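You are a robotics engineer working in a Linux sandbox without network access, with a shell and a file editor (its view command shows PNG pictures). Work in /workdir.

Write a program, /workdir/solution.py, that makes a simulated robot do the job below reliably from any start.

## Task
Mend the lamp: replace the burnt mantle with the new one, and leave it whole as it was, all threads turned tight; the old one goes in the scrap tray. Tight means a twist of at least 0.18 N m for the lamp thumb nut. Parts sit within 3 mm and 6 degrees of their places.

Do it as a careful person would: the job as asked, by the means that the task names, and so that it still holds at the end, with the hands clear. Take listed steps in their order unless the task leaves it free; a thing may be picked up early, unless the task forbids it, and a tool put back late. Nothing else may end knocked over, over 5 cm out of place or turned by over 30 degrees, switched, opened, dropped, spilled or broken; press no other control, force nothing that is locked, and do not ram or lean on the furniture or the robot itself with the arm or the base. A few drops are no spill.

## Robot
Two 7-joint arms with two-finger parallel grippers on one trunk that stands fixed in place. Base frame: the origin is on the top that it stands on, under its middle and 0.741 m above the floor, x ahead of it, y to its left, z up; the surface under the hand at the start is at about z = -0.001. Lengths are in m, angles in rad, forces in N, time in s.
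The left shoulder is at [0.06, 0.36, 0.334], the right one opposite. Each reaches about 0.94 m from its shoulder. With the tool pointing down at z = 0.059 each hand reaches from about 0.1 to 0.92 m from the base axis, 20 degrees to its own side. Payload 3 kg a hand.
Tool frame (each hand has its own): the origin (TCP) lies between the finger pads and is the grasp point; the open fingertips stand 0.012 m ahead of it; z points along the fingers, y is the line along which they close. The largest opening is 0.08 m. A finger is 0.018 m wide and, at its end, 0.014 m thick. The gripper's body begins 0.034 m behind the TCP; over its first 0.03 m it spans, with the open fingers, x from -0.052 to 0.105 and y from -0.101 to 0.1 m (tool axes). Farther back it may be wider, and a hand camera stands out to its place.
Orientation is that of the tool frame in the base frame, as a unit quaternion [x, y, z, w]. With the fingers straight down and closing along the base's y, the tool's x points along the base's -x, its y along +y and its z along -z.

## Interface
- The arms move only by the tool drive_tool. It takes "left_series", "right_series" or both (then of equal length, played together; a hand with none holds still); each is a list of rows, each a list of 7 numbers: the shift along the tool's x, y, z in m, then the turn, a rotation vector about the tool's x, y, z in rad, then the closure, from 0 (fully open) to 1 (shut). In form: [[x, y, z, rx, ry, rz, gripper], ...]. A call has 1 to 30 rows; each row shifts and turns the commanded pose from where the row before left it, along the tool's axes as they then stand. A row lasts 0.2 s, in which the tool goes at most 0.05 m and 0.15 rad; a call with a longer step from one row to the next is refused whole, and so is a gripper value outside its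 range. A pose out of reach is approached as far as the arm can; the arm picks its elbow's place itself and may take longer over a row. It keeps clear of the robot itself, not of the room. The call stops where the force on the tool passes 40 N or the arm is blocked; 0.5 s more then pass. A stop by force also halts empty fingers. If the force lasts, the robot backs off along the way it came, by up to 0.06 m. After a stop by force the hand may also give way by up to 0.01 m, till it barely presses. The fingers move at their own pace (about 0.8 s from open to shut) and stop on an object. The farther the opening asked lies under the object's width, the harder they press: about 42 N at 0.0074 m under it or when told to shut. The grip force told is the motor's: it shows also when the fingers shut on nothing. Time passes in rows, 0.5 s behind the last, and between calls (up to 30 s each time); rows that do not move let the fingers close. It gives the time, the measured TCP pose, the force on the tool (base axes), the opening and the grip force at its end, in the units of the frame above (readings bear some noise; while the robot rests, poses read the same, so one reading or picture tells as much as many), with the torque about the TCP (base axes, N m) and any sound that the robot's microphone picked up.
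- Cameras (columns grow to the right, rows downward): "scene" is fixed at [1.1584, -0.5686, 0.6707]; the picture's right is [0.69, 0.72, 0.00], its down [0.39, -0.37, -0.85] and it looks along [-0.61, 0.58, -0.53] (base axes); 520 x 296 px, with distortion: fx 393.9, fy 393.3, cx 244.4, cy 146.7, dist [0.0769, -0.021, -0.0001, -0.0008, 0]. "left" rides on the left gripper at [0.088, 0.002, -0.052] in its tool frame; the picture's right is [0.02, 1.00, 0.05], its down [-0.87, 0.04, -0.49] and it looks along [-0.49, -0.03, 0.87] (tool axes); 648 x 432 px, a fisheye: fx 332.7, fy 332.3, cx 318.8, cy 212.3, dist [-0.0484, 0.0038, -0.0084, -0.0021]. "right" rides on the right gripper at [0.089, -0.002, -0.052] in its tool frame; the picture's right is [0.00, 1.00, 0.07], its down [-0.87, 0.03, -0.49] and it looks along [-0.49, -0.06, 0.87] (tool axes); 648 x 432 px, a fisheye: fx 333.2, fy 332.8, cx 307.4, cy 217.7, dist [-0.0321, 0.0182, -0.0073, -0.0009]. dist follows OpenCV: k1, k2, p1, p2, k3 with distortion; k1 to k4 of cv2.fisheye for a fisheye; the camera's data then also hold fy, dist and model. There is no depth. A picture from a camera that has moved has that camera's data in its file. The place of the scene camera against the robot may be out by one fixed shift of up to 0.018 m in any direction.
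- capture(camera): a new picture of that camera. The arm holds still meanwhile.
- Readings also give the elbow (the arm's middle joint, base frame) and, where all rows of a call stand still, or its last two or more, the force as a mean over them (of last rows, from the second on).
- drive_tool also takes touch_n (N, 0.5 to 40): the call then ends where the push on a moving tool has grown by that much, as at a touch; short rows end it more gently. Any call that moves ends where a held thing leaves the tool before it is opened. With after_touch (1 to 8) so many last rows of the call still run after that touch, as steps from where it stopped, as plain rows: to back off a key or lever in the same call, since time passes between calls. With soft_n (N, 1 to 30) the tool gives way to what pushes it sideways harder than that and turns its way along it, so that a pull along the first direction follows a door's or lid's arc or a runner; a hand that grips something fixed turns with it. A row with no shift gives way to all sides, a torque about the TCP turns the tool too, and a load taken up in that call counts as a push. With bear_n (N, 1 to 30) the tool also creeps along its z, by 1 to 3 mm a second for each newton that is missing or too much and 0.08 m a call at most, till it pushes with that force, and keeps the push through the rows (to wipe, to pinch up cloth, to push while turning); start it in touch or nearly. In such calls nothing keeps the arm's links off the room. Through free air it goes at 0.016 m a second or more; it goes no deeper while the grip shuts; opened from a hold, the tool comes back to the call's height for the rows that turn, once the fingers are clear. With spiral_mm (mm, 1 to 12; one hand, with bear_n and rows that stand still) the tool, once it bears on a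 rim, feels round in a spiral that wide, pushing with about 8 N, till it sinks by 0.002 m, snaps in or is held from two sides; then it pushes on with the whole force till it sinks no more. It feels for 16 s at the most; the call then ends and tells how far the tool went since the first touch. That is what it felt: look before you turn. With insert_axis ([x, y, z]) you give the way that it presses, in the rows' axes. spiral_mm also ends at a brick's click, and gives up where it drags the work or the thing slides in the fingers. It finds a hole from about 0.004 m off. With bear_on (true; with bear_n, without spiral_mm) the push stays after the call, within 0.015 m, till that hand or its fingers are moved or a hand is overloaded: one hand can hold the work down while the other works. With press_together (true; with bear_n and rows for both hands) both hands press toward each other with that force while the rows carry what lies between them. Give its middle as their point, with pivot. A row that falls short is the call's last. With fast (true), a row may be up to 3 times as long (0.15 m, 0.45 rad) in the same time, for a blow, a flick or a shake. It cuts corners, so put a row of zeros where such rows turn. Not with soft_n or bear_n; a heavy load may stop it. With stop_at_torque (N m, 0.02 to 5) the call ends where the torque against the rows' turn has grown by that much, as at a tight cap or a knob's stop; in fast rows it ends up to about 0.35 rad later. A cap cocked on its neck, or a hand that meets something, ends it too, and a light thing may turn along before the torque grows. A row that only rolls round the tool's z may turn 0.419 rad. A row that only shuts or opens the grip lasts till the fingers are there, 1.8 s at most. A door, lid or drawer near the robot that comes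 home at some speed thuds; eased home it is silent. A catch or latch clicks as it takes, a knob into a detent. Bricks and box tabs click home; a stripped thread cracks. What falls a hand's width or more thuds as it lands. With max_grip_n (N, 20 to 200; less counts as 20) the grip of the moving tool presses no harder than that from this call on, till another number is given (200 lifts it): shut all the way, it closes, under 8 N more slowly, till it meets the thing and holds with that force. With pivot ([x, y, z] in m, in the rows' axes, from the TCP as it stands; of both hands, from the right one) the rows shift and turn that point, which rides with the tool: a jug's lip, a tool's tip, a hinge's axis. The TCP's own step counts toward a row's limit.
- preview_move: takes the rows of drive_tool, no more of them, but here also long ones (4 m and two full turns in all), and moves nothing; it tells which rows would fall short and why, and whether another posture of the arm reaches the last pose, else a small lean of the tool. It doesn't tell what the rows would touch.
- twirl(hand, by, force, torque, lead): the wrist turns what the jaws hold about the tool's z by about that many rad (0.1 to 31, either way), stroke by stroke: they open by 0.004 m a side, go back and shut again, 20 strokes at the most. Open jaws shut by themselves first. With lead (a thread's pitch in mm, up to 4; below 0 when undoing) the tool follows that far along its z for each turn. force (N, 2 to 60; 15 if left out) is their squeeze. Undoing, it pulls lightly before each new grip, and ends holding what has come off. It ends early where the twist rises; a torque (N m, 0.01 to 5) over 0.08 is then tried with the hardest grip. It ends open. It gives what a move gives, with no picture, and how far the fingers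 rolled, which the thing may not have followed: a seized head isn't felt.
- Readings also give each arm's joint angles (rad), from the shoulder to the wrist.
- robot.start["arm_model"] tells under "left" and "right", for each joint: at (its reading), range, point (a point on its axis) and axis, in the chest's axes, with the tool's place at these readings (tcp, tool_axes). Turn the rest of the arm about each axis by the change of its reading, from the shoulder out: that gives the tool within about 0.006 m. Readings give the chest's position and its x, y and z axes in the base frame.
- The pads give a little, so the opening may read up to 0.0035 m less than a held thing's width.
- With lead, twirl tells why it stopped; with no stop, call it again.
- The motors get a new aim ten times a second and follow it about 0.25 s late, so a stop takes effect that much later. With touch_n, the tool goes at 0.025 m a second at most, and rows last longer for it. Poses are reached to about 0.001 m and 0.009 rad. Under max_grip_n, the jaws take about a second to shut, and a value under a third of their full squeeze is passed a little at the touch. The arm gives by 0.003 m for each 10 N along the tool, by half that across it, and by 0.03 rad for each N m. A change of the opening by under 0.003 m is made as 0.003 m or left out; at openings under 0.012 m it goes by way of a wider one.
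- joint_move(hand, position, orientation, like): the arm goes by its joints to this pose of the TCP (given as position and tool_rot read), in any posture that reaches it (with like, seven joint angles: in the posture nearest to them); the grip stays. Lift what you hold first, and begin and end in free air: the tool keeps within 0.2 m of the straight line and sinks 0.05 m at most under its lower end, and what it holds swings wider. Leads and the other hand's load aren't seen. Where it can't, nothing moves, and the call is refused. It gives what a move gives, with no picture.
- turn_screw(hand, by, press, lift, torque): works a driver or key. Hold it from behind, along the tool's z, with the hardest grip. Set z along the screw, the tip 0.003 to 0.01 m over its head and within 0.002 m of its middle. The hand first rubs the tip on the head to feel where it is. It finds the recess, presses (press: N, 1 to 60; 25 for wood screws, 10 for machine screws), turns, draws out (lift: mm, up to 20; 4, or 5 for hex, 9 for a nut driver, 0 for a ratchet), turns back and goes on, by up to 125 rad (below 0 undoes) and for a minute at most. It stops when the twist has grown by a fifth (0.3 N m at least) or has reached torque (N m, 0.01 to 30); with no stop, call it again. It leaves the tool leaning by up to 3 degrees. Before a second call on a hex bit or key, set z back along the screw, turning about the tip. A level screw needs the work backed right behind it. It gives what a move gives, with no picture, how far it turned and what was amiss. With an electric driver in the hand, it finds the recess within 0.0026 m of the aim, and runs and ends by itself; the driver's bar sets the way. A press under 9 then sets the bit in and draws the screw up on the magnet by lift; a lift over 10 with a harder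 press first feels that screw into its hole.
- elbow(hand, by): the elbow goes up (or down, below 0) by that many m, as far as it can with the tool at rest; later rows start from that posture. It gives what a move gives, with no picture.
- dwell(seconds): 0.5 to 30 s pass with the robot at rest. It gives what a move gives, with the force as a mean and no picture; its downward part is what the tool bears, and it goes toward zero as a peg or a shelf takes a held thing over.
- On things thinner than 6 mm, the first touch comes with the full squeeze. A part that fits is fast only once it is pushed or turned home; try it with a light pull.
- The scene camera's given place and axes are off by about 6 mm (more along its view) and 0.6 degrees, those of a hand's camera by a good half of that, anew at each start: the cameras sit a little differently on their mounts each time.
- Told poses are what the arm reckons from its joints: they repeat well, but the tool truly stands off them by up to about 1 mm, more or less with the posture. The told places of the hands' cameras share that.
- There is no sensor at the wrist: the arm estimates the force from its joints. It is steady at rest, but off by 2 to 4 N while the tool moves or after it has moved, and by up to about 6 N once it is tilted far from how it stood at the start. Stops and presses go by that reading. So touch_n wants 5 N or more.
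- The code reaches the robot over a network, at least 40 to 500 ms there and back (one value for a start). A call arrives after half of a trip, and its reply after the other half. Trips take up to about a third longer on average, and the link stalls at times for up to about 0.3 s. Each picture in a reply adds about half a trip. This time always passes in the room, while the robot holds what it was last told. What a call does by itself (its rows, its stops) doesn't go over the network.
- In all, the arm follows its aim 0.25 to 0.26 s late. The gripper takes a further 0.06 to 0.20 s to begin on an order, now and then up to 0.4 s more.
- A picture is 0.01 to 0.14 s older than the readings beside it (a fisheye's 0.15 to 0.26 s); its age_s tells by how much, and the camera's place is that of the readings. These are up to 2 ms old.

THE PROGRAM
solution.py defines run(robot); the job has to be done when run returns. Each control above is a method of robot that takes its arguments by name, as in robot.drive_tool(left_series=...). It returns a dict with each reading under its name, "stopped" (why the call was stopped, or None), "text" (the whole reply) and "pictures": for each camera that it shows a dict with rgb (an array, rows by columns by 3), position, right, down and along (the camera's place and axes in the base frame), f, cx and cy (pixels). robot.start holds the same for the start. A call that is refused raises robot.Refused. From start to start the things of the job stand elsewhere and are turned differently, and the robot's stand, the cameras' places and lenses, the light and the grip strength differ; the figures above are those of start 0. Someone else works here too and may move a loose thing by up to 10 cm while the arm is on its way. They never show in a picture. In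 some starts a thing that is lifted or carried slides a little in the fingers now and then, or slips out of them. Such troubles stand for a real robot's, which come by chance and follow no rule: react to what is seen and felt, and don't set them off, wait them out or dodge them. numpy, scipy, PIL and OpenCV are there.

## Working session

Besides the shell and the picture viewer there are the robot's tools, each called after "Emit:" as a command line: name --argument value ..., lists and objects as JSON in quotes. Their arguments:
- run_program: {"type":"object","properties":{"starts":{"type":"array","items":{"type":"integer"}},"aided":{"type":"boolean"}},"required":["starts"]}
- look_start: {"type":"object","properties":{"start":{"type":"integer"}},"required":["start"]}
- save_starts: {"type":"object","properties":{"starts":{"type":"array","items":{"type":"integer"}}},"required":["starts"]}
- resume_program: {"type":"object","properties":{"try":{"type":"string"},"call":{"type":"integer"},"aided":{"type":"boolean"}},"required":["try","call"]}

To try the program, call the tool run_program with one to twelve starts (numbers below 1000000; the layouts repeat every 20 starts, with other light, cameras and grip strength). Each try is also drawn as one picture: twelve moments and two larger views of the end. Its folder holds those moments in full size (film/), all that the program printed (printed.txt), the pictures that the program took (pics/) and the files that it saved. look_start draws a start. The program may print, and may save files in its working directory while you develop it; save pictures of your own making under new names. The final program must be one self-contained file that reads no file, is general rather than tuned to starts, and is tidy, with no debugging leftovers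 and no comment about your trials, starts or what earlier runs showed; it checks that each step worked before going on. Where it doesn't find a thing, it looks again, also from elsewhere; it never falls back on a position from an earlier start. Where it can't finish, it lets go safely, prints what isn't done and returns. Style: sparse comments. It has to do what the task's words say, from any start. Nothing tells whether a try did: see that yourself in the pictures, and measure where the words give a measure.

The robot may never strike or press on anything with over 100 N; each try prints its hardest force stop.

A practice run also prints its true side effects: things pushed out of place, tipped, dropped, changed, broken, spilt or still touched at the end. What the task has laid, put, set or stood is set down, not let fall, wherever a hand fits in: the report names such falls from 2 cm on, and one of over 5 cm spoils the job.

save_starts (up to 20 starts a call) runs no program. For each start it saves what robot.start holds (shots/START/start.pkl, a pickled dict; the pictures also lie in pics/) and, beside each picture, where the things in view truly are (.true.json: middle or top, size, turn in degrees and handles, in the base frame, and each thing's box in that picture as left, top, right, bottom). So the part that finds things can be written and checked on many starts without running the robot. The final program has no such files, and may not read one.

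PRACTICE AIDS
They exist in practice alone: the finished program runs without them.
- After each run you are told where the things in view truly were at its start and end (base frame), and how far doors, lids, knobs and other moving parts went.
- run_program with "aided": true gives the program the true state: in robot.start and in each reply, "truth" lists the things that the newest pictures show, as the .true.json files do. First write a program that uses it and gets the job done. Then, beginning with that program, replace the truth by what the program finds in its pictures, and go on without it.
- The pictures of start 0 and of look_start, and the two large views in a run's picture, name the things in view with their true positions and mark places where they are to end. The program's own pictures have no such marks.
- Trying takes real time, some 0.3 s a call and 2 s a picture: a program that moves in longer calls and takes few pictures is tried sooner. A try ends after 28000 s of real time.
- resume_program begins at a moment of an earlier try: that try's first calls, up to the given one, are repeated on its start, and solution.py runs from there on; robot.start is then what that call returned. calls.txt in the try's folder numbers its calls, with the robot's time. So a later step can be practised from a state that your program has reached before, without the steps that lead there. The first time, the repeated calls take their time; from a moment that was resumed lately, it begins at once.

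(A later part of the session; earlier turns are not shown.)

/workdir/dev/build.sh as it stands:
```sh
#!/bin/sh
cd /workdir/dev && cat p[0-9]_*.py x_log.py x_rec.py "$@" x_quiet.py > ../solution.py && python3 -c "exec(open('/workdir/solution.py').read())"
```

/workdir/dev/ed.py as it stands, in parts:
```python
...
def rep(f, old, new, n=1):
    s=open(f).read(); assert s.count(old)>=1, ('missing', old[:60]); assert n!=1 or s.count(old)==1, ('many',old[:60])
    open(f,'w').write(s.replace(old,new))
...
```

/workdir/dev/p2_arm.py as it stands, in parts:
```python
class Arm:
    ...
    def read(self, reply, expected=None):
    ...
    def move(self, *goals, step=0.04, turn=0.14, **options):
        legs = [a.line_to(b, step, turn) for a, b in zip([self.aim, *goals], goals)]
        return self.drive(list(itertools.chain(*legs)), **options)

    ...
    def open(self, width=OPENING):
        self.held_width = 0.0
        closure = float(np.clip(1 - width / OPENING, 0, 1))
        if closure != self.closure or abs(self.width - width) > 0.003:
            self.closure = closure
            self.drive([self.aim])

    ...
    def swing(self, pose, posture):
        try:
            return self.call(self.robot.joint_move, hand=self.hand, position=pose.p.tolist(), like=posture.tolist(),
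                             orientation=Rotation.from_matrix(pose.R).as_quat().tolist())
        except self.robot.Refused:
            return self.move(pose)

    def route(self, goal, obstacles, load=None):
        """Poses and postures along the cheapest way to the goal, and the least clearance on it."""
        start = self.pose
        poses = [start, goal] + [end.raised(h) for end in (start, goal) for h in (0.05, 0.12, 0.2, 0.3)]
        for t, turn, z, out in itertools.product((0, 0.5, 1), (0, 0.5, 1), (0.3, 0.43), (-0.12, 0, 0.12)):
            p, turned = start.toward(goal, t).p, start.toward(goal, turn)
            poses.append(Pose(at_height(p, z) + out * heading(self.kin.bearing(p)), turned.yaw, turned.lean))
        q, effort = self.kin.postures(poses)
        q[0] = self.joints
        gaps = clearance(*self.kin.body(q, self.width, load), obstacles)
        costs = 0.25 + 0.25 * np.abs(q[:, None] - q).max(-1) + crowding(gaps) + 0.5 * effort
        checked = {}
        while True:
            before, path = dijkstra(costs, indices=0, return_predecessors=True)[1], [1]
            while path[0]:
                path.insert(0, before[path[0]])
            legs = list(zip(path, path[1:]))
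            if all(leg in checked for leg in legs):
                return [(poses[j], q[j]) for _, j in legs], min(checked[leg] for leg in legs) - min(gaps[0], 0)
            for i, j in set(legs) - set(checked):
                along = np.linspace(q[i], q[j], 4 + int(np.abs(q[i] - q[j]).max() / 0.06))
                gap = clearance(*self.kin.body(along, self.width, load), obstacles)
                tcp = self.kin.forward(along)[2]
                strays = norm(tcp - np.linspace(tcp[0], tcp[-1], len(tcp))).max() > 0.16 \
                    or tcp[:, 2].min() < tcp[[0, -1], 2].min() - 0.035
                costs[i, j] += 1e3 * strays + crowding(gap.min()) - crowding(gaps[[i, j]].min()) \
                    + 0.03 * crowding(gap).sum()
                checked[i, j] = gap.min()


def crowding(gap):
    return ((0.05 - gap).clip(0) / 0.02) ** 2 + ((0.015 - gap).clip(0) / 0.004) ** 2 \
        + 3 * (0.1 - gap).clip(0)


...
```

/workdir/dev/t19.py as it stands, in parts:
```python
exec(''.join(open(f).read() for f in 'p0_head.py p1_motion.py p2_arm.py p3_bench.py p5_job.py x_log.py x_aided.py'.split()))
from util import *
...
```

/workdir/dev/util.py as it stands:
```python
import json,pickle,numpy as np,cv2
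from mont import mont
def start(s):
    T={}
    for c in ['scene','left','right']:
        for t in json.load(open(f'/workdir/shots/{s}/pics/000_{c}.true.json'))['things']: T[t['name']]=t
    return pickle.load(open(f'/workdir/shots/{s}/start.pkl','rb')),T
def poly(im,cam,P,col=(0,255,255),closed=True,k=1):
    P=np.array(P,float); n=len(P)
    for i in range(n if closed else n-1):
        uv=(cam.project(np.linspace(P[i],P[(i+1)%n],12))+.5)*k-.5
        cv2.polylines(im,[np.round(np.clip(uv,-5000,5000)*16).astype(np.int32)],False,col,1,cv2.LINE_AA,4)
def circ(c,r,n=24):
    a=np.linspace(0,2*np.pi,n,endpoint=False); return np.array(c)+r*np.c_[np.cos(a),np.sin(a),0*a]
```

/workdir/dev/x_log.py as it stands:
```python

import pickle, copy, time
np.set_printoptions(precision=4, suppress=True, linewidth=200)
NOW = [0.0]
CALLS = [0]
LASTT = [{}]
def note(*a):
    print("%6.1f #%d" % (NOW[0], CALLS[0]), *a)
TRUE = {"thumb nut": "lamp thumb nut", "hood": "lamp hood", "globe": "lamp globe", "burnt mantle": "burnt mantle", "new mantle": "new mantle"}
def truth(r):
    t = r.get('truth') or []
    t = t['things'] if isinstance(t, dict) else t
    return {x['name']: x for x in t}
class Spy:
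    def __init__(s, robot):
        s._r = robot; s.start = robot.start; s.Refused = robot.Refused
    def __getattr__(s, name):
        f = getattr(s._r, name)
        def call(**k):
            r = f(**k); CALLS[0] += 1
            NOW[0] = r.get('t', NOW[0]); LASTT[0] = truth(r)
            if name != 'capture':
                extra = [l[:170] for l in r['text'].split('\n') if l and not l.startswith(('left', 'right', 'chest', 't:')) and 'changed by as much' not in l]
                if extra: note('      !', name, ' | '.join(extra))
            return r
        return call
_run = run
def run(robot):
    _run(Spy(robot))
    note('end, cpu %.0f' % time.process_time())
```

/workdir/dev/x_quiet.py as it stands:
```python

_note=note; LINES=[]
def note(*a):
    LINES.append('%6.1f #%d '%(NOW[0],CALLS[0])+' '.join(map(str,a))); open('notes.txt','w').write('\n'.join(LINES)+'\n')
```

```bash
cd /workdir/runs && for s in 200 201 202; do cat 018_start$s/printed.txt; wc -l 018_start$s/notes.txt; done; cut -c1-170 018_start200/notes.txt | grep -v '^ *[0-9.]* #[0-9]* travel' | head -330
```

```text
236 018_start200/notes.txt
185 018_start201/notes.txt
179 018_start202/notes.txt
   0.0 #0 STEP finding the things
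  16.1 #11    sight 0.50 [  5.1477  -0.9331  -4.0884 -20.8618   0.8984]
  16.1 #11    sight 0.52 [-1.9342 -0.6893  1.2501  6.6208  0.3614]
  16.1 #11    sight 0.42 [ -1.494   -5.5571  -0.4291 -17.3639   0.6168]
  16.1 #11    sight 0.36 [-0.9465 -3.6144  0.2305 13.6506  0.8934]
  16.1 #11    sight 0.41 [ -3.819   -4.7875  -0.5784 -16.154    1.199 ]
  16.1 #11    sight 0.42 [ 0.3887  1.4741  0.8685 -3.1884  0.831 ]
  16.1 #11    leaflet 1.95 [ 0.516   0.2156 -0.0055 -0.014   0.4526]
  16.1 #11    tray 4.34 [ 0.834   0.054  -0.0055 -0.15    1.    ]
  16.1 #11    part new mantle 0.69 [ 0.6335 -0.0971 -0.0055] [0. 0. 1.]
  16.1 #11 plan left [0. 0. 0.] 3.0 0.1
  16.1 #11 plan left [-0.052  0.03   0.   ] 12.6 0.1
  16.1 #11 plan left [-0.06  0.    0.  ] 12.7 0.1
  16.1 #11 plan right [0. 0. 0.] 4.5 0.1
  16.1 #11 plan right [-0.052  0.03   0.   ] 13.9 0.1
  16.1 #11 plan right [-0.0953  0.055   0.    ] 14.1 0.2
  53.9 #14    sight 0.60 [ 1.9683 -0.8873 -0.2434  0.6507 -0.6088]
  59.5 #17    sight 0.59 [-0.7971 -0.3589  0.452   0.3644 -0.1715]
  65.4 #20    sight 0.61 [ 0.1512 -0.1024 -0.0528 -0.0697 -0.0142]
  71.1 #23    sight 0.63 [ 0.2561 -0.3304 -0.1411  1.1585 -0.2705]
  76.8 #26    sight 0.61 [ 0.3515  0.1855 -0.0299  0.016  -0.2607]
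  84.6 #29    sight 0.76 [ 1.7361  1.7691  0.585   2.4898 -0.0357]
  84.6 #29 STEP taking off the thumb nut
  94.2 #33    lamp 0.64 [0.4258 0.     0.     0.6144 0.5818 0.6921] [-0.2388  0.0018  0.0006 -0.0018  0.1237]
 104.9 #40    twisted [ 0.9802  0.112  -0.689 ] 0.0246 [ 1.6  3.  11.3] [-0.11  0.3   0.11]
 106.5 #41    twist -0.70: -0.05
 109.1 #44    lamp 0.64 [0.4057 0.     0.     0.6512 0.5605 0.7145] [ 0.4755  0.2691 -0.0024 -0.0038  0.1046]
 117.2 #47    stroke -5.10 0.0254 [-0.1  1.  -1.3] [-0.16  0.02  0.09]
 123.3 #51    lamp 0.63 [0.4139 0.     0.     0.6139 0.5521 0.7005] [-0.5895  0.0487  0.0025 -0.0011  1.1903]
 135.1 #57    stroke -5.10 0.025 [ 4.5  1.2 -0.7] [-0.04  0.28  0.02]
 141.1 #61    lamp 0.59 [0.3761 0.     0.     0.6138 0.5145 0.6654] [0.2336 0.3257 0.0121 0.0095 1.9467]
 149.2 #64    stroke -5.10 0.0254 [ 0.9 -0.6 -0.1] [-0.08  0.15  0.18]
 155.4 #68    lamp 0.62 [0.4228 0.     0.     0.6222 0.5443 0.6804] [-0.005  -0.1     0.0128  0.0098  2.9803]
 166.5 #74    stroke -5.10 0.0254 [ 0.1  0.  -0.6] [-0.14  0.14  0.05]
 172.4 #78    lamp 0.60 [0.4165 0.     0.     0.608  0.5041 0.6824] [0.0693 0.0087 0.0119 0.0081 4.0783]
 183.8 #84    stroke -5.10 0.025 [ 2.8  1.3 -2.7] [0.01 0.17 0.15]
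 190.2 #88    lamp 0.56 [0.4122 0.     0.     0.5432 0.4245 0.6687] [-0.0873 -0.0988  0.0179  0.0156  5.1206]
 198.6 #91    stroke -5.10 0.0254 [ 1.8 -1.2 -0.4] [-0.07  0.18 -0.07]
 199.6 #92    pull 0.9 -0.4 [ 1.5 -0.6 -6.6]
 206.6 #97    lamp 0.59 [0.432  0.     0.     0.6023 0.4964 0.6368] [-0.5488  0.2535  0.0139  0.0121  6.063 ]
 214.7 #100    stroke -5.10 0.0254 [ 2.5  0.5 -0.5] [-0.2   0.19  0.1 ]
 215.7 #101    pull 0.3 -0.5 [ 2.4  0.4 -7.5]
 222.7 #106    lamp 0.57 [0.4315 0.     0.     0.5798 0.4794 0.6332] [-0.4688  0.1794  0.0172  0.0146  7.0829]
 233.9 #112    stroke -5.10 0.0254 [1.9 2.6 0.6] [-0.2   0.16  0.07]
 234.9 #113    pull 0.5 0.6 [ 1.9  1.5 -7.1]
 242.0 #118    lamp 0.59 [0.4791 0.     0.     0.5873 0.4712 0.6716] [ 0.2213 -0.1335  0.01    0.0095  7.8749]
 253.1 #124    stroke -5.10 0.025 [-0.1  1.  -1.7] [-0.14  0.03  0.14]
 254.1 #125    pull 3.3 -1.7 [ 0.1 -0.4 -1.5]
 255.1 #126    pull 6.3 -1.7 [ 1.7  0.2 -2.4]
 256.1 #127    pull 8.3 -1.7 [ 2.5  0.  -2.6]
 257.2 #128    hold thumb nut 0.025 [ 2.5 -0.1 -2.6]
 258.6 #130    held thumb nut 0.70 [ 0.2463  0.1643 -0.5009] [-0.008   0.7624]
 258.6 #130    lamp 0.54 [0.3177 0.4076 0.     0.6258 0.5551] [-0.3248  0.152  -0.0984 -0.3765  0.1771]
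 266.2 #131    ASTRAY [ 0.5265 -0.2191  0.4193] [ 1.154  1.023 -1.079  0.452  0.897  1.868  1.463] [ 0.9119  0.9208 -0.0037  0.4078 -0.0105  1.8034  1.6021]
 269.7 #132    ASTRAY [ 0.452  -0.1377  0.063 ] [ 1.799  1.056 -1.018  1.798  1.084  0.97   1.   ] [ 0.911   0.6506 -0.0024  1.8742 -0.0205  0.6172  1.6208]
 269.7 #133    held thumb nut 0.72 [-0.1332  0.0012 -0.0949] [-0.0069 -0.0775]
 274.5 #135    touch 0.9 mm [0.4824 0.5845] [1.4 2.  0.7] 0.025
 277.2 #138    part thumb nut 0.78 [ 0.4516 -0.1384 -0.002 ] [0. 0. 1.]
 277.2 #138 STEP taking off the hood
 284.8 #142    lamp 0.53 [0.2633 0.3879 0.     0.6333 0.5584] [ 0.1015 -0.2858 -0.0487 -0.1429 -0.1806]
 292.8 #147    hold hood 0.0363 [ 2.2  1.7 -1.2]
 295.6 #149    held hood 0.72 [-0.2603  0.0602  0.2008] [ 0.0321 -0.1027]
 295.6 #149    lamp 0.56 [0.6468 0.188  0.3857 0.5929] [-0.2073  0.1501  0.1063 -0.2814 -0.591 ]
 303.1 #152    held hood 0.74 [ 0.3998  0.0934 -0.1091] [ 0.0297 -0.1206]
 309.0 #154    touch -0.0 mm [0.0085 0.6038] [ 0.6 -0.3 -0.9] 0.0359
 311.6 #157    part hood 0.71 [ 0.3099 -0.2257 -0.0025] [0. 0. 1.]
 311.6 #157 STEP taking off the globe
 317.9 #161    lamp 0.53 [0.3572 0.2653 0.3837 0.7187] [ 0.0777 -0.6783  0.0821 -0.3914  0.327 ]
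 326.2 #166    hold globe 0.0558 [ 3.3  1.  -0.9]
 330.4 #168    held globe 0.66 [-0.4601 -0.154   0.434 ] [-0.2346 -0.4342]
 330.4 #168    lamp 0.46 [0.6312 0.1594 0.4048] [ 0.1042  0.5816 -0.1833 -0.1568  0.2941]
 339.6 #171    held globe 0.79 [ 0.0486 -0.0721 -0.3226] [-0.1266  0.073 ]
 344.8 #173    touch 0.2 mm [ 0.3485 -0.3406] [ 0.8 -0.5 -0.6] 0.0558
 347.5 #176    part globe 0.79 [ 0.3679 -0.0128 -0.0018] [0. 0. 1.]
 347.5 #176 STEP scrapping the burnt mantle
 355.7 #180    lamp 0.61 [0.8135 0.3722 0.4047] [-0.2872  0.3833  0.0565 -0.2487 -0.1724]
 363.2 #184    hold burnt mantle 0.0226 [-0.8  1.3 -2.6]
 367.2 #186    held burnt mantle 0.33 [ 3.9774  0.0953 -3.1991] [-0.0048 -2.6235]
 367.2 #186    held burnt mantle 0.37 [ 8.2029  0.2603 -4.3236] [-0.0035  4.983 ]
 367.2 #186    held burnt mantle 0.56 [ 0.5085 -0.4066 -1.1806] [-0.0017  0.0915]
 367.2 #186    lamp 0.51 [0.8136 0.    ] [-0.1291 -0.0797  0.      0.      0.    ]
 376.0 #189    held burnt mantle 0.58 [-0.3847  0.4224  0.395 ] [0.0024 0.1244]
 376.0 #189    tray 0.52 [ 0.837   0.049  -0.0022 -0.18    1.    ]
 380.9 #191    touch 3.6 mm [-0.   0.3] [ 2.2  0.2 -1.3] 0.0226
 382.2 #192    nudge 3.6 mm [1.4 1.4 2.9]
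 386.4 #196    scrapped 0.78 [ 0.841   0.054  -0.0022  0.      1.0015]
 386.4 #196 STEP fitting the new mantle
 393.5 #199    part new mantle 0.61 [ 0.6327 -0.0977 -0.0019] [0. 0. 1.]
 407.0 #204    hold new mantle 0.023 [-0.7  2.5 -2.1]
 408.6 #206    held new mantle 0.76 [ 1.0877  0.3172 -0.2357] [0.0001 0.2673]
 413.1 #209    held new mantle 0.75 [-0.0156 -0.4923  0.5322] [-0.002  0.006]
 413.1 #209    lamp 0.82 [0.822 0.   ] [-0.0897 -0.0224  0.      0.      0.    ]
 424.4 #214    touch 45.5 mm [ 0.2351 -0.3888] [-1.3 -0.2 -0.5] 0.023
 425.4 #215    nudge 45.4 mm [-1.2  0.3  6.2]
 426.4 #217    held new mantle 0.41 [-0.6984  0.4315 -0.2035] [0.002 0.103]
 426.4 #217    held new mantle 0.40 [-0.7237  0.4181 -0.1777] [0.0017 0.0805]
 426.4 #217    held new mantle 0.41 [-0.6986  0.437  -0.1996] [0.0023 0.0866]
 426.4 #217    held new mantle 0.27 [-2.3207  0.3788  1.7764] [ 0.0015 -0.3893]
 426.4 #217    held new mantle 0.41 [-0.701   0.4318 -0.1925] [0.0022 0.0825]
 426.4 #217    lamp 0.69 [0.8072 0.3774] [-0.0301 -0.0035  0.      0.      0.    ]
 426.4 #217    short 45.0 0
 432.6 #221    touch 39.1 mm [ 0.2225 -0.0857] [ 2.1 -1.1 -2.4] 0.0226
 433.7 #222    nudge 36.2 mm [ 1.4 -1.  -0.8]
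 438.6 #223    touch 0.1 mm [ 0.2225 -0.0857] [ 1.2  0.4 -1.6] 0.0226
 438.6 #224    held new mantle 0.42 [ 0.7139 -0.2264  0.0215] [-0.0001  0.0878]
 438.6 #224    held new mantle 0.41 [ 0.6375 -0.2392  0.0507] [-0.0003  0.0182]
 438.6 #224    held new mantle 0.41 [ 0.7057 -0.2252  0.0055] [-0.0007  0.0558]
 438.6 #224    held new mantle 0.40 [ 0.8309 -0.2442 -0.0106] [0.0005 0.3224]
 438.6 #224    held new mantle 0.42 [ 0.7592 -0.2227 -0.0348] [-0.0005  0.0502]
 438.6 #224    lamp 0.51 [0.6646 0.3573] [0.0525 0.1205 0.     0.     0.    ]
 438.6 #224    short 0.6 1
 442.9 #227    lamp 0.66 [0.8037 0.5412 0.4188] [ 0.2073 -0.1042 -0.4407 -0.3977  2.4473]
 442.9 #227 STEP fitting the globe
 449.7 #231    part globe 0.79 [ 0.3678 -0.0128 -0.0019] [0. 0. 1.]
 457.5 #236    hold globe 0.0558 [ 0.8  0.2 -0.1]
 459.1 #238    held globe 0.84 [ 0.8252  0.3422 -0.2209] [ 0.0026 -0.418 ]
 464.0 #241    held globe 0.71 [-0.1921 -0.1967 -0.1237] [-0.029  -0.0521]
 464.0 #241    lamp 0.54 [0.6341 0.4278 0.3864] [-0.0573 -0.2598  0.1005 -0.689   1.8398]
 477.0 #244    touch 22.0 mm [0.6142 0.1096] [ 0.1 -0.4 -2. ] 0.0554
 478.0 #245    nudge 18.5 mm [ 1.   0.6 -3.1]
 481.1 #246    touch 0.4 mm [-0.1858 -0.1904] [ 1.8  0.7 -1.5] 0.0558
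 481.1 #247    held globe 0.67 [ 0.5917 -0.1333  0.2881] [ 0.0176 -0.0985]
 481.1 #247    lamp 0.27 [0.2072 0.329  0.2174] [ 0.6875  0.147   0.0333 -0.4539  0.4961]
 481.1 #247    lamp 0.26 [0.2069 0.327  0.2117] [-4.6006  0.8608  0.0512 -0.4412  0.4764]
 481.1 #247    lamp 0.11 [0.0958 0.102  0.0992] [ 7.9855 -8.8447 -0.0483 -0.0301 -0.6362]
 481.1 #247    lamp 0.07 [0.0857 0.0557 0.0543] [-0.3218 -5.5244  0.241  -0.1424  6.0616]
 481.1 #247    lamp 0.06 [0.0606 0.0469 0.072 ] [ 8.0306 -9.2161 -0.1781 -0.4292  7.0925]
 481.1 #247    short 0.6 0
 485.8 #250    lamp 0.54 [0.3267 0.5021 0.3185 0.7011] [ 0.6842  0.2752 -0.4889  0.1555  0.8088]
 485.8 #250 STEP fitting the hood
 494.4 #254    part hood 0.70 [ 0.3096 -0.226  -0.0021] [0. 0. 1.]
 500.2 #257    hold hood 0.0367 [ 2.4  0.2 -1.7]
 502.6 #259    held hood 0.72 [ 0.5981  0.2014 -0.6872] [ 0.0628 -0.109 ]
 508.6 #262    held hood 0.70 [ 0.7131  0.1903 -0.3113] [0.0125 0.5273]
 508.6 #262    lamp 0.52 [0.756  0.0503 0.0279 0.6128] [-0.4437 -0.1156 -0.1427 -0.0106 -0.5132]
 515.4 #266    touch 33.9 mm [ 0.7499 -0.1889] [ 2.7 -0.9 -3.4] 0.0367
 516.4 #267    nudge 31.5 mm [ 0.   0.7 -1.6]
 520.9 #268    touch 0.5 mm [-0.1501  0.1111] [ 3.2  0.4 -2.1] 0.0363
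 520.9 #269    held hood 0.48 [-0.1359 -0.1831 -0.0577] [-0.0084  0.0944]
 520.9 #269    held hood 0.37 [-0.9862 -0.1291  1.107 ] [0.003 1.866]
 520.9 #269    held hood 0.50 [ 0.1256 -0.1133  0.0877] [ 0.0395 -1.5442]
 520.9 #269    held hood 0.24 [-4.4981 -0.2742  6.2702] [0.0175 7.8437]
 520.9 #269    held hood 0.34 [ 2.1067 -0.0364 -2.0601] [ 0.0221 -6.1055]
 520.9 #269    lamp 0.53 [0.5114 0.2291 0.1773 0.6451] [ 0.2355 -0.2855 -0.3064  0.1317  0.9548]
 520.9 #269    short 0.3 0
 524.9 #272    lamp 0.56 [0.5281 0.2227 0.     0.63   0.5478] [-0.2327  0.0785 -0.353  -0.2363  0.2741]
 524.9 #272 STEP fitting the thumb nut
 531.1 #276    part thumb nut 0.80 [ 0.4014 -0.1614 -0.0023] [0. 0. 1.]
 533.7 #278    part thumb nut 0.78 [ 0.402  -0.1611 -0.0019] [0. 0. 1.]
 541.4 #283    hold thumb nut 0.025 [ 1.7 -0.9 -1.8]
 543.0 #285    held thumb nut 0.71 [0.3226 0.2254 0.2046] [ 0.0026 -0.1792]
 549.1 #288    held thumb nut 0.72 [-0.3312 -0.1844 -0.7238] [0.     0.3123]
 549.1 #288    lamp 0.58 [0.4528 0.3403 0.     0.6431 0.5797] [-0.1769  0.1099 -0.1127 -0.3667 -0.1958]
 556.1 #293    touch 1.2 mm [ 0.261  -0.0373] [1.2 1.2 0. ] 0.025
 556.1 #294    held thumb nut 0.68 [ 1.3567  0.0251 -0.3307] [-0.0068  0.7176]
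 556.1 #294    lamp 0.62 [0.5118 0.     0.     0.6665 0.5928] [ 0.2989 -0.052  -0.1028 -0.5122  0.1425]
 556.1 #294    short 1.6 0
 562.4 #298    touch 4.1 mm [ 0.0966 -0.166 ] [ 1.3  1.3 -0.3] 0.025
 563.4 #299    nudge 4.1 mm [0.5 3.7 5.6]
 564.4 #301    held thumb nut 0.67 [-0.8275  0.0292  0.6886] [-0.0049 -0.8224]
 564.4 #301    lamp 0.53 [0.3614 0.2073 0.     0.6733 0.489 ] [-0.5427 -0.1414 -0.0305  0.1697 -0.0176]
 564.4 #301    short 3.5 1
 569.1 #304    touch 0.9 mm [-1.1709  0.8474] [ 0.2  2.3 -2. ] 0.025
 569.1 #305    held thumb nut 0.68 [ 0.6796 -0.1194 -1.125 ] [-0.011   0.1704]
 569.1 #305    lamp 0.51 [0.4599 0.     0.     0.6481 0.4161] [-1.873   3.5392  0.199  -0.5309  0.2162]
 569.1 #305    short 2.0 2
 575.1 #309    touch 1.6 mm [0.0631 0.1707] [ 1.7  1.1 -0.2] 0.025
 576.1 #310    nudge 1.4 mm [0.1 2.2 5.5]
 577.1 #312    held thumb nut 0.68 [-0.0344  0.3146  0.461 ] [0.0027 0.6023]
 577.1 #312    lamp 0.56 [0.4263 0.0014 0.     0.6266 0.5464] [-0.2932  1.2489 -0.3919 -0.3447 -0.0644]
 577.1 #312    short 0.9 0
 588.3 #316    lamp 0.58 [0.262  0.     0.     0.5747 0.5063 0.7085] [ 2.1811 -2.4173 -0.0045  0.0066  8.3783]
 588.3 #316 STEP tightening the thumb nut
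 592.4 #318    lamp 0.58 [0.5436 0.     0.     0.5629 0.3953 0.6974] [-0.4193 -0.1341 -0.0214  0.0105  7.67  ]
 600.5 #321    stroke 5.10 0.0254 [ 2.1  0.2 -0.4] [-0.11  0.22  0.09]
 606.4 #325    lamp 0.54 [0.3944 0.     0.     0.5872 0.382  0.6753] [ 0.0796 -0.0242 -0.0242  0.011   6.7293]
 618.4 #331    stroke 5.10 0.0254 [ 0.9  1.5 -1.2] [-0.22  0.06  0.15]
 625.3 #335    lamp 0.57 [0.4143 0.     0.     0.5712 0.4583 0.663 ] [ 0.2073 -0.009  -0.0221  0.0098  5.8418]
 633.2 #338    stroke 5.10 0.025 [-1.3  2.1 -2. ] [-0.2   0.11 -0.05]
 639.4 #342    lamp 0.57 [0.3751 0.     0.     0.5457 0.4737 0.6707] [-0.2309 -0.0589 -0.0253  0.0116  4.7415]
 650.7 #348    stroke 5.10 0.0254 [ 0.4 -2.3  0.7] [-0.06  0.38  0.03]
 656.9 #352    lamp 0.53 [0.3553 0.     0.     0.5573 0.384  0.657 ] [ 0.2474  0.1652 -0.026   0.0124  3.8375]
 665.2 #355    stroke 5.10 0.0254 [-0.4  1.4  1.6] [-0.26  0.22 -0.02]
 671.2 #359    lamp 0.60 [0.4087 0.     0.     0.6002 0.4635 0.7187] [-0.5667  0.2991  0.0078 -0.0058  2.9248]
 682.5 #365    stroke 5.10 0.025 [ 3.9 -1.7  0.6] [-0.25  0.23  0.03]
 688.5 #369    lamp 0.57 [0.4398 0.     0.     0.5804 0.4047 0.7021] [-0.273   0.0903  0.0154 -0.0095  1.9705]
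 697.6 #373    stroke 5.10 0.0254 [ 1.9 -0.1  0.1] [-0.3   0.13  0.04]
 703.8 #377    lamp 0.57 [0.4637 0.     0.     0.5895 0.4101 0.6805] [ 0.0076  0.0344  0.0164 -0.0102  0.9752]
 714.5 #383    stroke 3.72 0.0254 [-1.5  1.1 -0.5] [-0.28 -0.15  0.17]
 719.9 #387    lamp 0.58 [0.4642 0.     0.     0.5963 0.4358 0.6771] [-0.1794 -0.2239  0.0173 -0.0094  0.2698]
 728.2 #391    twisted [ 0.3351 -0.066  -0.5351] 0.025 [-4.4  3.6 13.6] [-0.04 -0.02  0.2 ]
 729.8 #392    twist 0.90: 0.01
 732.5 #395    lamp 0.55 [0.3136 0.     0.     0.5799 0.4504 0.6671] [ 0.3265  0.1273  0.0151 -0.0099  0.1929]
 744.1 #402    twisted [ 0.5109 -0.0927 -1.0581] 0.025 [-0.7  0.3 14.1] [-0.01  0.29  0.1 ]
 746.0 #403    twist 0.90: 0.01
 748.7 #406    lamp 0.57 [0.3855 0.     0.     0.5834 0.4416 0.6761] [-0.2127  0.0719  0.0183 -0.011   0.0533]
 758.6 #410    twisted [ 0.5204 -0.0635 -0.8186] 0.0246 [-0.9  0.8 12.5] [-0.09  0.25  0.24]
 760.3 #411    twist 0.90: 0.16
 763.1 #414    lamp 0.58 [0.3669 0.     0.     0.5712 0.4723 0.6792] [-0.0264  0.044   0.0162 -0.0099  0.0243]
 770.1 #418       ! drive_tool stopped in row 3 (left hand): the torque grew by the amount asked; the commanded pose is now the measured one
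 770.1 #418    twisted [ 0.5488 -0.3086 -0.6896] 0.0246 [0.5 0.1 0.7] [-0.25  0.04 -0.12]
 771.3 #419    twist 0.90: 0.45
 773.7 #422    lamp 0.57 [0.3912 0.     0.     0.5854 0.4247 0.6864] [ 0.7521  0.1468  0.0164 -0.0099 -0.0757]
 780.8 #426       ! drive_tool stopped in row 3 (left hand): the torque grew by the amount asked; the commanded pose is now the measured one
 780.8 #426    twisted [ 0.2965 -0.8554 -0.6896] 0.0246 [ 1.5 -0.2  0.3] [-0.15  0.03  0.03]
 782.0 #427    twist 0.35: 0.45
 783.2 #428 STEP checking the lamp
 784.3 #430    lamp 0.54 [0.3963 0.     0.     0.5894 0.368  0.6645] [ 0.929   0.8951  0.0128 -0.0192 -0.0391]
 788.4 #432    lamp 0.59 [0.4974 0.     0.     0.6382 0.3832 0.7135] [-0.1609 -0.4479 -0.0059 -0.0194  0.3538]
 791.6 #434    lamp 0.60 [0.488  0.     0.     0.6117 0.4125 0.7317] [0.0018 0.4218 0.007  0.0003 0.2706]
 791.6 #434 lamp off [ 0.0012 -0.0043  0.    ] 0.13500000000000068
 796.9 #436 end, cpu 99
```

View /workdir/runs/018_start200/film.png

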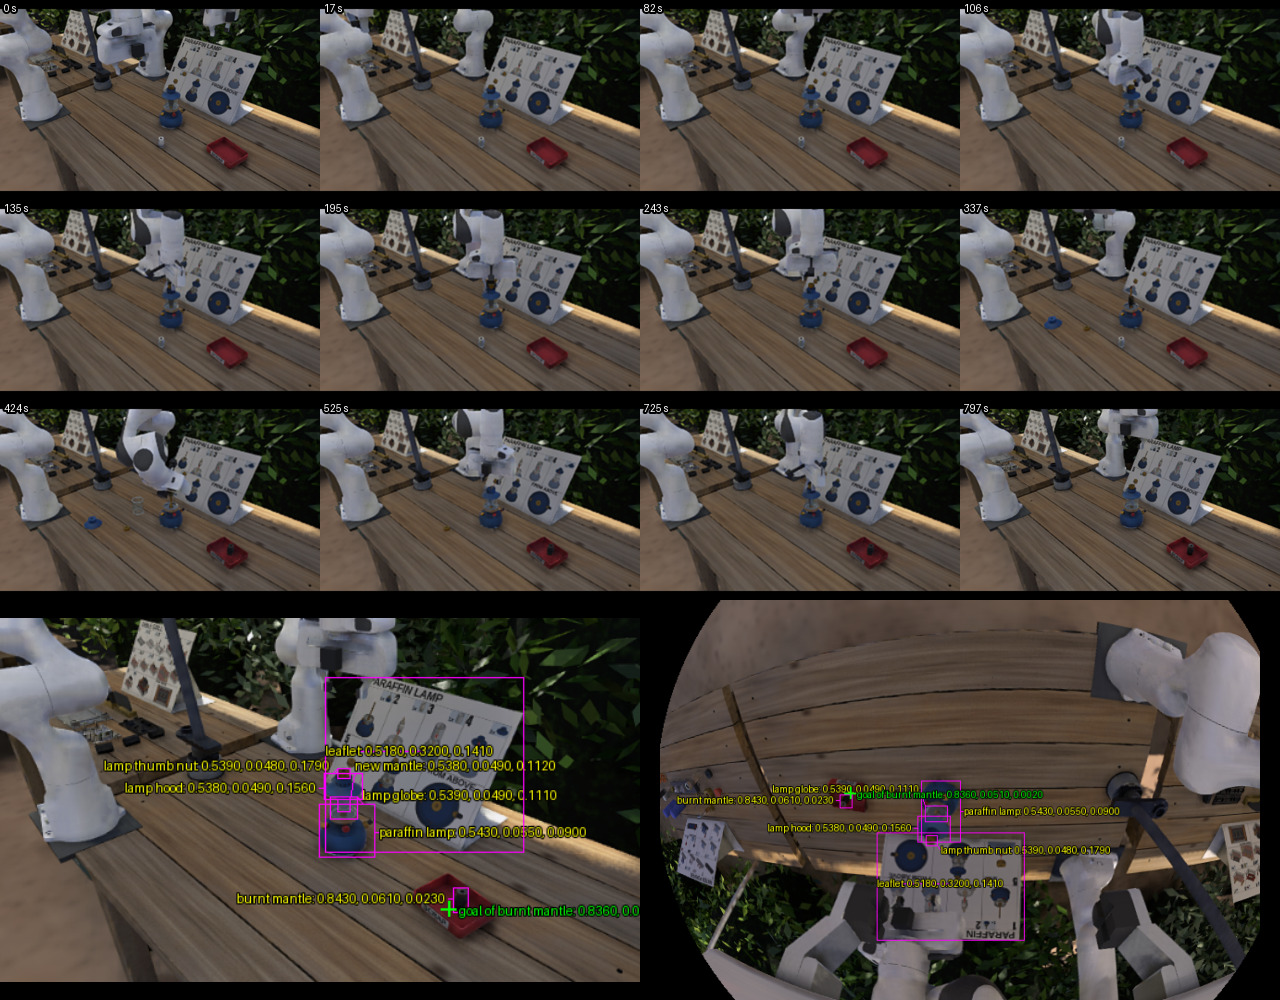

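```bash
cd /workdir/runs && cat > ../dev/brief.py <<'E'
import sys,re,glob
keys=sys.argv[2].split(',') if len(sys.argv)>2 else ['ASTRAY','SEARCH','AGAIN','!','carried']
for d in sorted(glob.glob('/workdir/runs/%s*'%sys.argv[1])):
    print('==',d.split('/')[-1], open(d+'/printed.txt').read()[-600:].strip())
    try: L=open(d+'/notes.txt').read().split('\n')
    except: continue
    for l in L:
        if any(k in l for k in keys) and 'torque grew' not in l: print(re.sub(' +',' ',l)[:190])
E
python3 ../dev/brief.py 018_start20[12] 'ASTRAY,SEARCH,AGAIN,!,touch,nudge,short,twist ,STEP,lamp off'; grep -B3 -A3 ASTRAY 018_start200/notes.txt | cut -c1-200
```

```text
== 018_start201 
 258.6 #130    held thumb nut 0.70 [ 0.2463  0.1643 -0.5009] [-0.008   0.7624]
 258.6 #130    lamp 0.54 [0.3177 0.4076 0.     0.6258 0.5551] [-0.3248  0.152  -0.0984 -0.3765  0.1771]
 258.6 #130 travel [ 0.4507 -0.1395  0.0628] yaw 0.69 [ 0.0001 -0.0133  0.    ] gap 0.026 2
 266.2 #131    ASTRAY [ 0.5265 -0.2191  0.4193] [ 1.154  1.023 -1.079  0.452  0.897  1.868  1.463] [ 0.9119  0.9208 -0.0037  0.4078 -0.0105  1.8034  1.6021]
 266.2 #131 travel [ 0.4507 -0.1395  0.0628] yaw 0.69 [ 0.0001 -0.0133  0.    ] gap 0.042 1
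 269.7 #132    ASTRAY [ 0.452  -0.1377  0.063 ] [ 1.799  1.056 -1.018  1.798  1.084  0.97   1.   ] [ 0.911   0.6506 -0.0024  1.8742 -0.0205  0.6172  1.6208]
 269.7 #133    held thumb nut 0.72 [-0.1332  0.0012 -0.0949] [-0.0069 -0.0775]
 274.5 #135    touch 0.9 mm [0.4824 0.5845] [1.4 2.  0.7] 0.025
 277.2 #138    part thumb nut 0.78 [ 0.4516 -0.1384 -0.002 ] [0. 0. 1.]
```

```bash
cd /workdir/runs && python3 ../dev/brief.py '018_start20[12]' 'ASTRAY,SEARCH,AGAIN,!,touch,nudge,short,twist ,STEP,lamp off'; grep -A1 -E '^(131|132) ' 018_start200/calls.txt | cut -c1-300; grep travel 018_start20*/notes.txt | awk '{print $NF}' | sort | uniq -c
```

```text
== 018_start201 
 0.0 #0 STEP finding the things
 80.4 #29 STEP taking off the thumb nut
 100.8 #41 twist -0.70: -0.05
 206.4 #106 touch -0.5 mm [ 0.2667 -0.238 ] [-3.2 0.4 1.6] 0.0277
 208.8 #109 STEP taking off the hood
 236.3 #125 touch -0.3 mm [ 0.6789 -0.5316] [-2. 0.6 0.8] 0.0403
 238.8 #128 STEP taking off the globe
 271.0 #144 touch -0.6 mm [-0.2851 -0.0249] [-0.8 0.8 1.4] 0.0607
 273.6 #147 STEP scrapping the burnt mantle
 299.6 #161 touch 3.5 mm [0.4 0.1] [-0.7 1.4 1. ] 0.0257
 302.3 #164 STEP fitting the new mantle
 335.1 #179 touch 0.3 mm [-0.7083 0.0149] [-1.9 1.7 0.5] 0.0261
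 335.1 #180 short 0.3 0
 338.8 #183 STEP fitting the globe
 378.0 #204 touch -0.0 mm [-0.1857 0.1302] [-0.4 0.4 -1.5] 0.0604
 378.0 #205 short -0.5 0
 381.4 #208 STEP fitting the hood
 411.5 #225 touch -0.3 mm [-0.4137 -0.1655] [-2.1 0.9 0.7] 0.0403
 411.5 #226 short 0.3 0
 415.0 #229 STEP fitting the thumb nut
 440.3 #245 touch -2.0 mm [-0.6415 -0.3049] [-1.4 -0.7 0.8] 0.0281
 440.3 #246 short -1.9 0
 450.2 #250 STEP tightening the thumb nut
 545.1 #305 twist 0.90: 0.19
 559.7 #316 twist 0.90: 0.45
 571.3 #325 twist 0.35: 0.19
 583.5 #336 twist 0.90: 0.45
 595.6 #347 twist 0.35: 0.45
 596.7 #348 STEP checking the lamp
 604.4 #354 lamp off [-0.0022 0.0009 0. ] 0.18999999999999995
== 018_start202 
 0.0 #0 STEP finding the things
 75.7 #29 STEP taking off the thumb nut
 94.7 #41 twist -0.70: -0.02
 206.8 #113 touch 0.0 mm [0.3476 0.1875] [ 0.9 -1. 0.8] 0.027
 208.9 #116 STEP taking off the hood
 235.4 #132 touch -0.3 mm [ 0.3369 -0.5419] [0.7 0.2 1.6] 0.0392
 237.7 #135 STEP taking off the globe
 265.3 #151 touch -0.2 mm [ 0.0927 -0.3217] [ 1. -0.8 0.1] 0.059
 267.4 #154 STEP scrapping the burnt mantle
 293.4 #170 touch 3.3 mm [-0. -0.] [-0.5 -0.9 1.3] 0.0246
 295.5 #173 STEP fitting the new mantle
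 326.2 #190 touch 0.1 mm [0.3129 0.4346] [ 0. 0.1 -0.6] 0.0256
 326.2 #191 short 0.2 0
 329.6 #194 STEP fitting the globe
 362.7 #214 touch -0.2 mm [-0.1329 0.2984] [-0.8 -0.5 -0.7] 0.059
 362.7 #215 short -0.2 0
 366.3 #218 STEP fitting the hood
 393.8 #234 touch -0.3 mm [ 0.2157 -0.5444] [0.3 0.3 0.3] 0.0394
 393.8 #235 short 0.3 0
 397.2 #238 STEP fitting the thumb nut
 423.2 #254 touch -1.4 mm [-0.1078 -0.093 ] [-0.1 -0.7 0.5] 0.027
 423.2 #255 short -1.3 0
 432.7 #259 STEP tightening the thumb nut
 529.4 #323 twist 0.90: 0.09
 542.7 #334 twist 0.90: 0.45
 554.1 #345 twist 0.35: 0.45
 555.1 #346 STEP checking the lamp
 561.9 #352 lamp off [-0.0023 -0.0024 0. ] 0.015000000000000124
131 266.2 s drive_tool
132 269.7 s drive_tool
133 270.3 s capture
      5 1
     63 2
```

```bash
cd /workdir/dev && cat data.py ed.py | head -70; grep travel ../runs/018_start201/notes.txt | cut -c1-150 | head -30; sed -n 125,136p ../runs/018_start200/calls.txt; grep -c joint_move ../runs/018_start20*/calls.txt
```

```text
import os,glob,json,pickle,types,sys,time
exec(''.join(open('/workdir/dev/'+f).read() for f in sorted(os.listdir('/workdir/dev')) if f[0]=='p' and f[1].isdigit()))
from util import poly,circ; from mont import mont; from cam import load
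np.set_printoptions(precision=2,suppress=True,linewidth=200)
def note(*a): pass
def run_data(d):
    d='/workdir/runs/'+d if not d.startswith('/') else d
    L=pickle.load(open(d+'/log.pkl','rb')); S=pickle.load(open(d+'/start.pkl','rb'))
    fs=sorted([f for f in glob.glob(d+'/pics/*.png') if not os.path.basename(f).startswith('000')],key=lambda f:int(os.path.basename(f).split('_')[0]))
    i=0
    for e in L:
        while not fs[i].endswith(e['hand']+'.png'): i+=1
        e['file']=fs[i]; i+=1
    return S,L
NS=types.SimpleNamespace
def view_of(e):
    return View(load(e['file']),NS(hand=e['hand'],pose=Pose.of(e['p'],e['R'],e['yaw']),width=e['width']))
def start_views(S):
    return [View(S['pictures']['scene'])]+[View(S['pictures'][h],Arm(NS(start=S),h)) for h in ('left','right')]
def bgr(v): return np.uint8(v.rgb[:,:,::-1]).copy()
import re
def rep(f, old, new, n=1):
    s=open(f).read(); assert s.count(old)>=1, ('missing', old[:60]); assert n!=1 or s.count(old)==1, ('many',old[:60])
    open(f,'w').write(s.replace(old,new))
def fun(f, name, new):
    """replace def/class `name` (any indentation) by new text"""
    s=open(f).read()
    ms=list(re.finditer(r'^( *)(def|class) %s\b'%name,s,re.M)); assert len(ms)==1,(name,len(ms)); m=ms[0]
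    ind=len(m.group(1)); e=re.search(r'\n+(?= {0,%d}[^ \n])'%ind,s[m.end():]); end=m.end()+e.start() if e else len(s.rstrip('\n'))
    if new is None: open(f,'w').write(s[:m.start()].rstrip('\n')+s[end:])
    else: open(f,'w').write(s[:m.start()]+new.strip('\n')+s[end:])
  46.5 #12 travel [ 0.4679 -0.0514  0.327 ] yaw 0.96 [0. 0. 0.] gap 0.111 1
  52.8 #14 travel [ 0.4679 -0.0514  0.232 ] yaw -0.31 [0. 0. 0.] gap 0.015 2
  57.8 #17 travel [ 0.4679 -0.0514  0.307 ] yaw -1.59 [0. 0. 0.] gap 0.015 2
  63.1 #20 travel [ 0.4679 -0.0514  0.232 ] yaw -2.86 [0. 0. 0.] gap 0.015 2
  68.5 #23 travel [ 0.4679 -0.0514  0.267 ] yaw -4.14 [0. 0. 0.] gap 0.015 2
  73.7 #26 travel [ 0.466  -0.0525  0.2574] yaw -2.64 [0.     0.7854 0.    ] gap 0.040 2
  83.7 #30 travel [ 0.4684 -0.051   0.2306] yaw -4.14 [0. 0. 0.] gap 0.015 2
 192.5 #101 travel [0.6174 0.1244 0.0669] yaw 0.30 [0.    0.001 0.   ] gap 0.029 2
 210.6 #110 travel [ 0.4684 -0.0514  0.2298] yaw 0.21 [0. 0. 0.] gap 0.018 2
 224.9 #120 travel [0.7389 0.1784 0.0822] yaw 1.19 [ 0.0002 -0.0047  0.    ] gap 0.032 2
 240.8 #129 travel [ 0.4703 -0.0502  0.2298] yaw 0.51 [0.     0.7854 0.    ] gap 0.018 2
 257.6 #139 travel [0.4661 0.1563 0.1183] yaw 1.43 [-0.002   0.7866  0.    ] gap 0.025 2
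 276.4 #148 travel [ 0.4695 -0.0493  0.2298] yaw 0.96 [0.     0.7854 0.    ] gap 0.018 2
 289.8 #156 travel [ 0.206  -0.069   0.0853] yaw -0.64 [0.     0.4854 0.    ] gap 0.022 2
 302.3 #164 travel [ 0.598  -0.0259  0.0853] yaw 0.38 [0.     0.7854 0.    ] gap 0.025 2
 316.8 #173 travel [ 0.4699 -0.0518  0.2539] yaw -0.24 [0.    0.797 0.   ] gap 0.018 2
 340.8 #184 travel [0.4654 0.156  0.117 ] yaw 1.43 [0.     0.7854 0.    ] gap 0.018 2
 354.0 #194 travel [ 0.4692 -0.0491  0.2874] yaw 1.11 [-0.0013  0.7873  0.    ] gap 0.015 2
 383.9 #209 travel [0.7393 0.1787 0.0821] yaw 1.19 [0. 0. 0.] gap 0.018 2
 397.8 #219 travel [ 0.4685 -0.0514  0.2518] yaw 0.21 [-0.0006  0.0017  0.    ] gap 0.023 2
 417.1 #230 travel [0.6173 0.1244 0.0661] yaw 0.15 [0. 0. 0.] gap 0.017 2
 430.7 #240 travel [ 0.468  -0.0521  0.2357] yaw 0.96 [-0.     -0.0056  0.    ] gap 0.019 2
125 254.1 s drive_tool
126 255.1 s drive_tool
127 256.1 s drive_tool
128 257.2 s drive_tool
129 258.6 s drive_tool
130 259.2 s capture
131 266.2 s drive_tool
132 269.7 s drive_tool
133 270.3 s capture
134 271.9 s drive_tool
135 274.5 s drive_tool
136 275.8 s drive_tool
../runs/018_start200/calls.txt:43
../runs/018_start201/calls.txt:44
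../runs/018_start202/calls.txt:44
```

```bash
cd /workdir/dev && cat > /tmp/e.py <<'E'
from ed import *
rep('p2_arm.py',"crowding(gaps) + 0.5 * effort","crowding(gaps) + effort * (0.5 + effort)")
rep('p2_arm.py',"""        except self.robot.Refused:
            return self.move(pose)""","""        except self.robot.Refused:
            import sys; note("REFUSED", sys.exc_info()[1])  # DEV
            return self.move(pose)""")
E
PYTHONPATH=. python3 /tmp/e.py && ./build.sh
```

```text
(no output)
```

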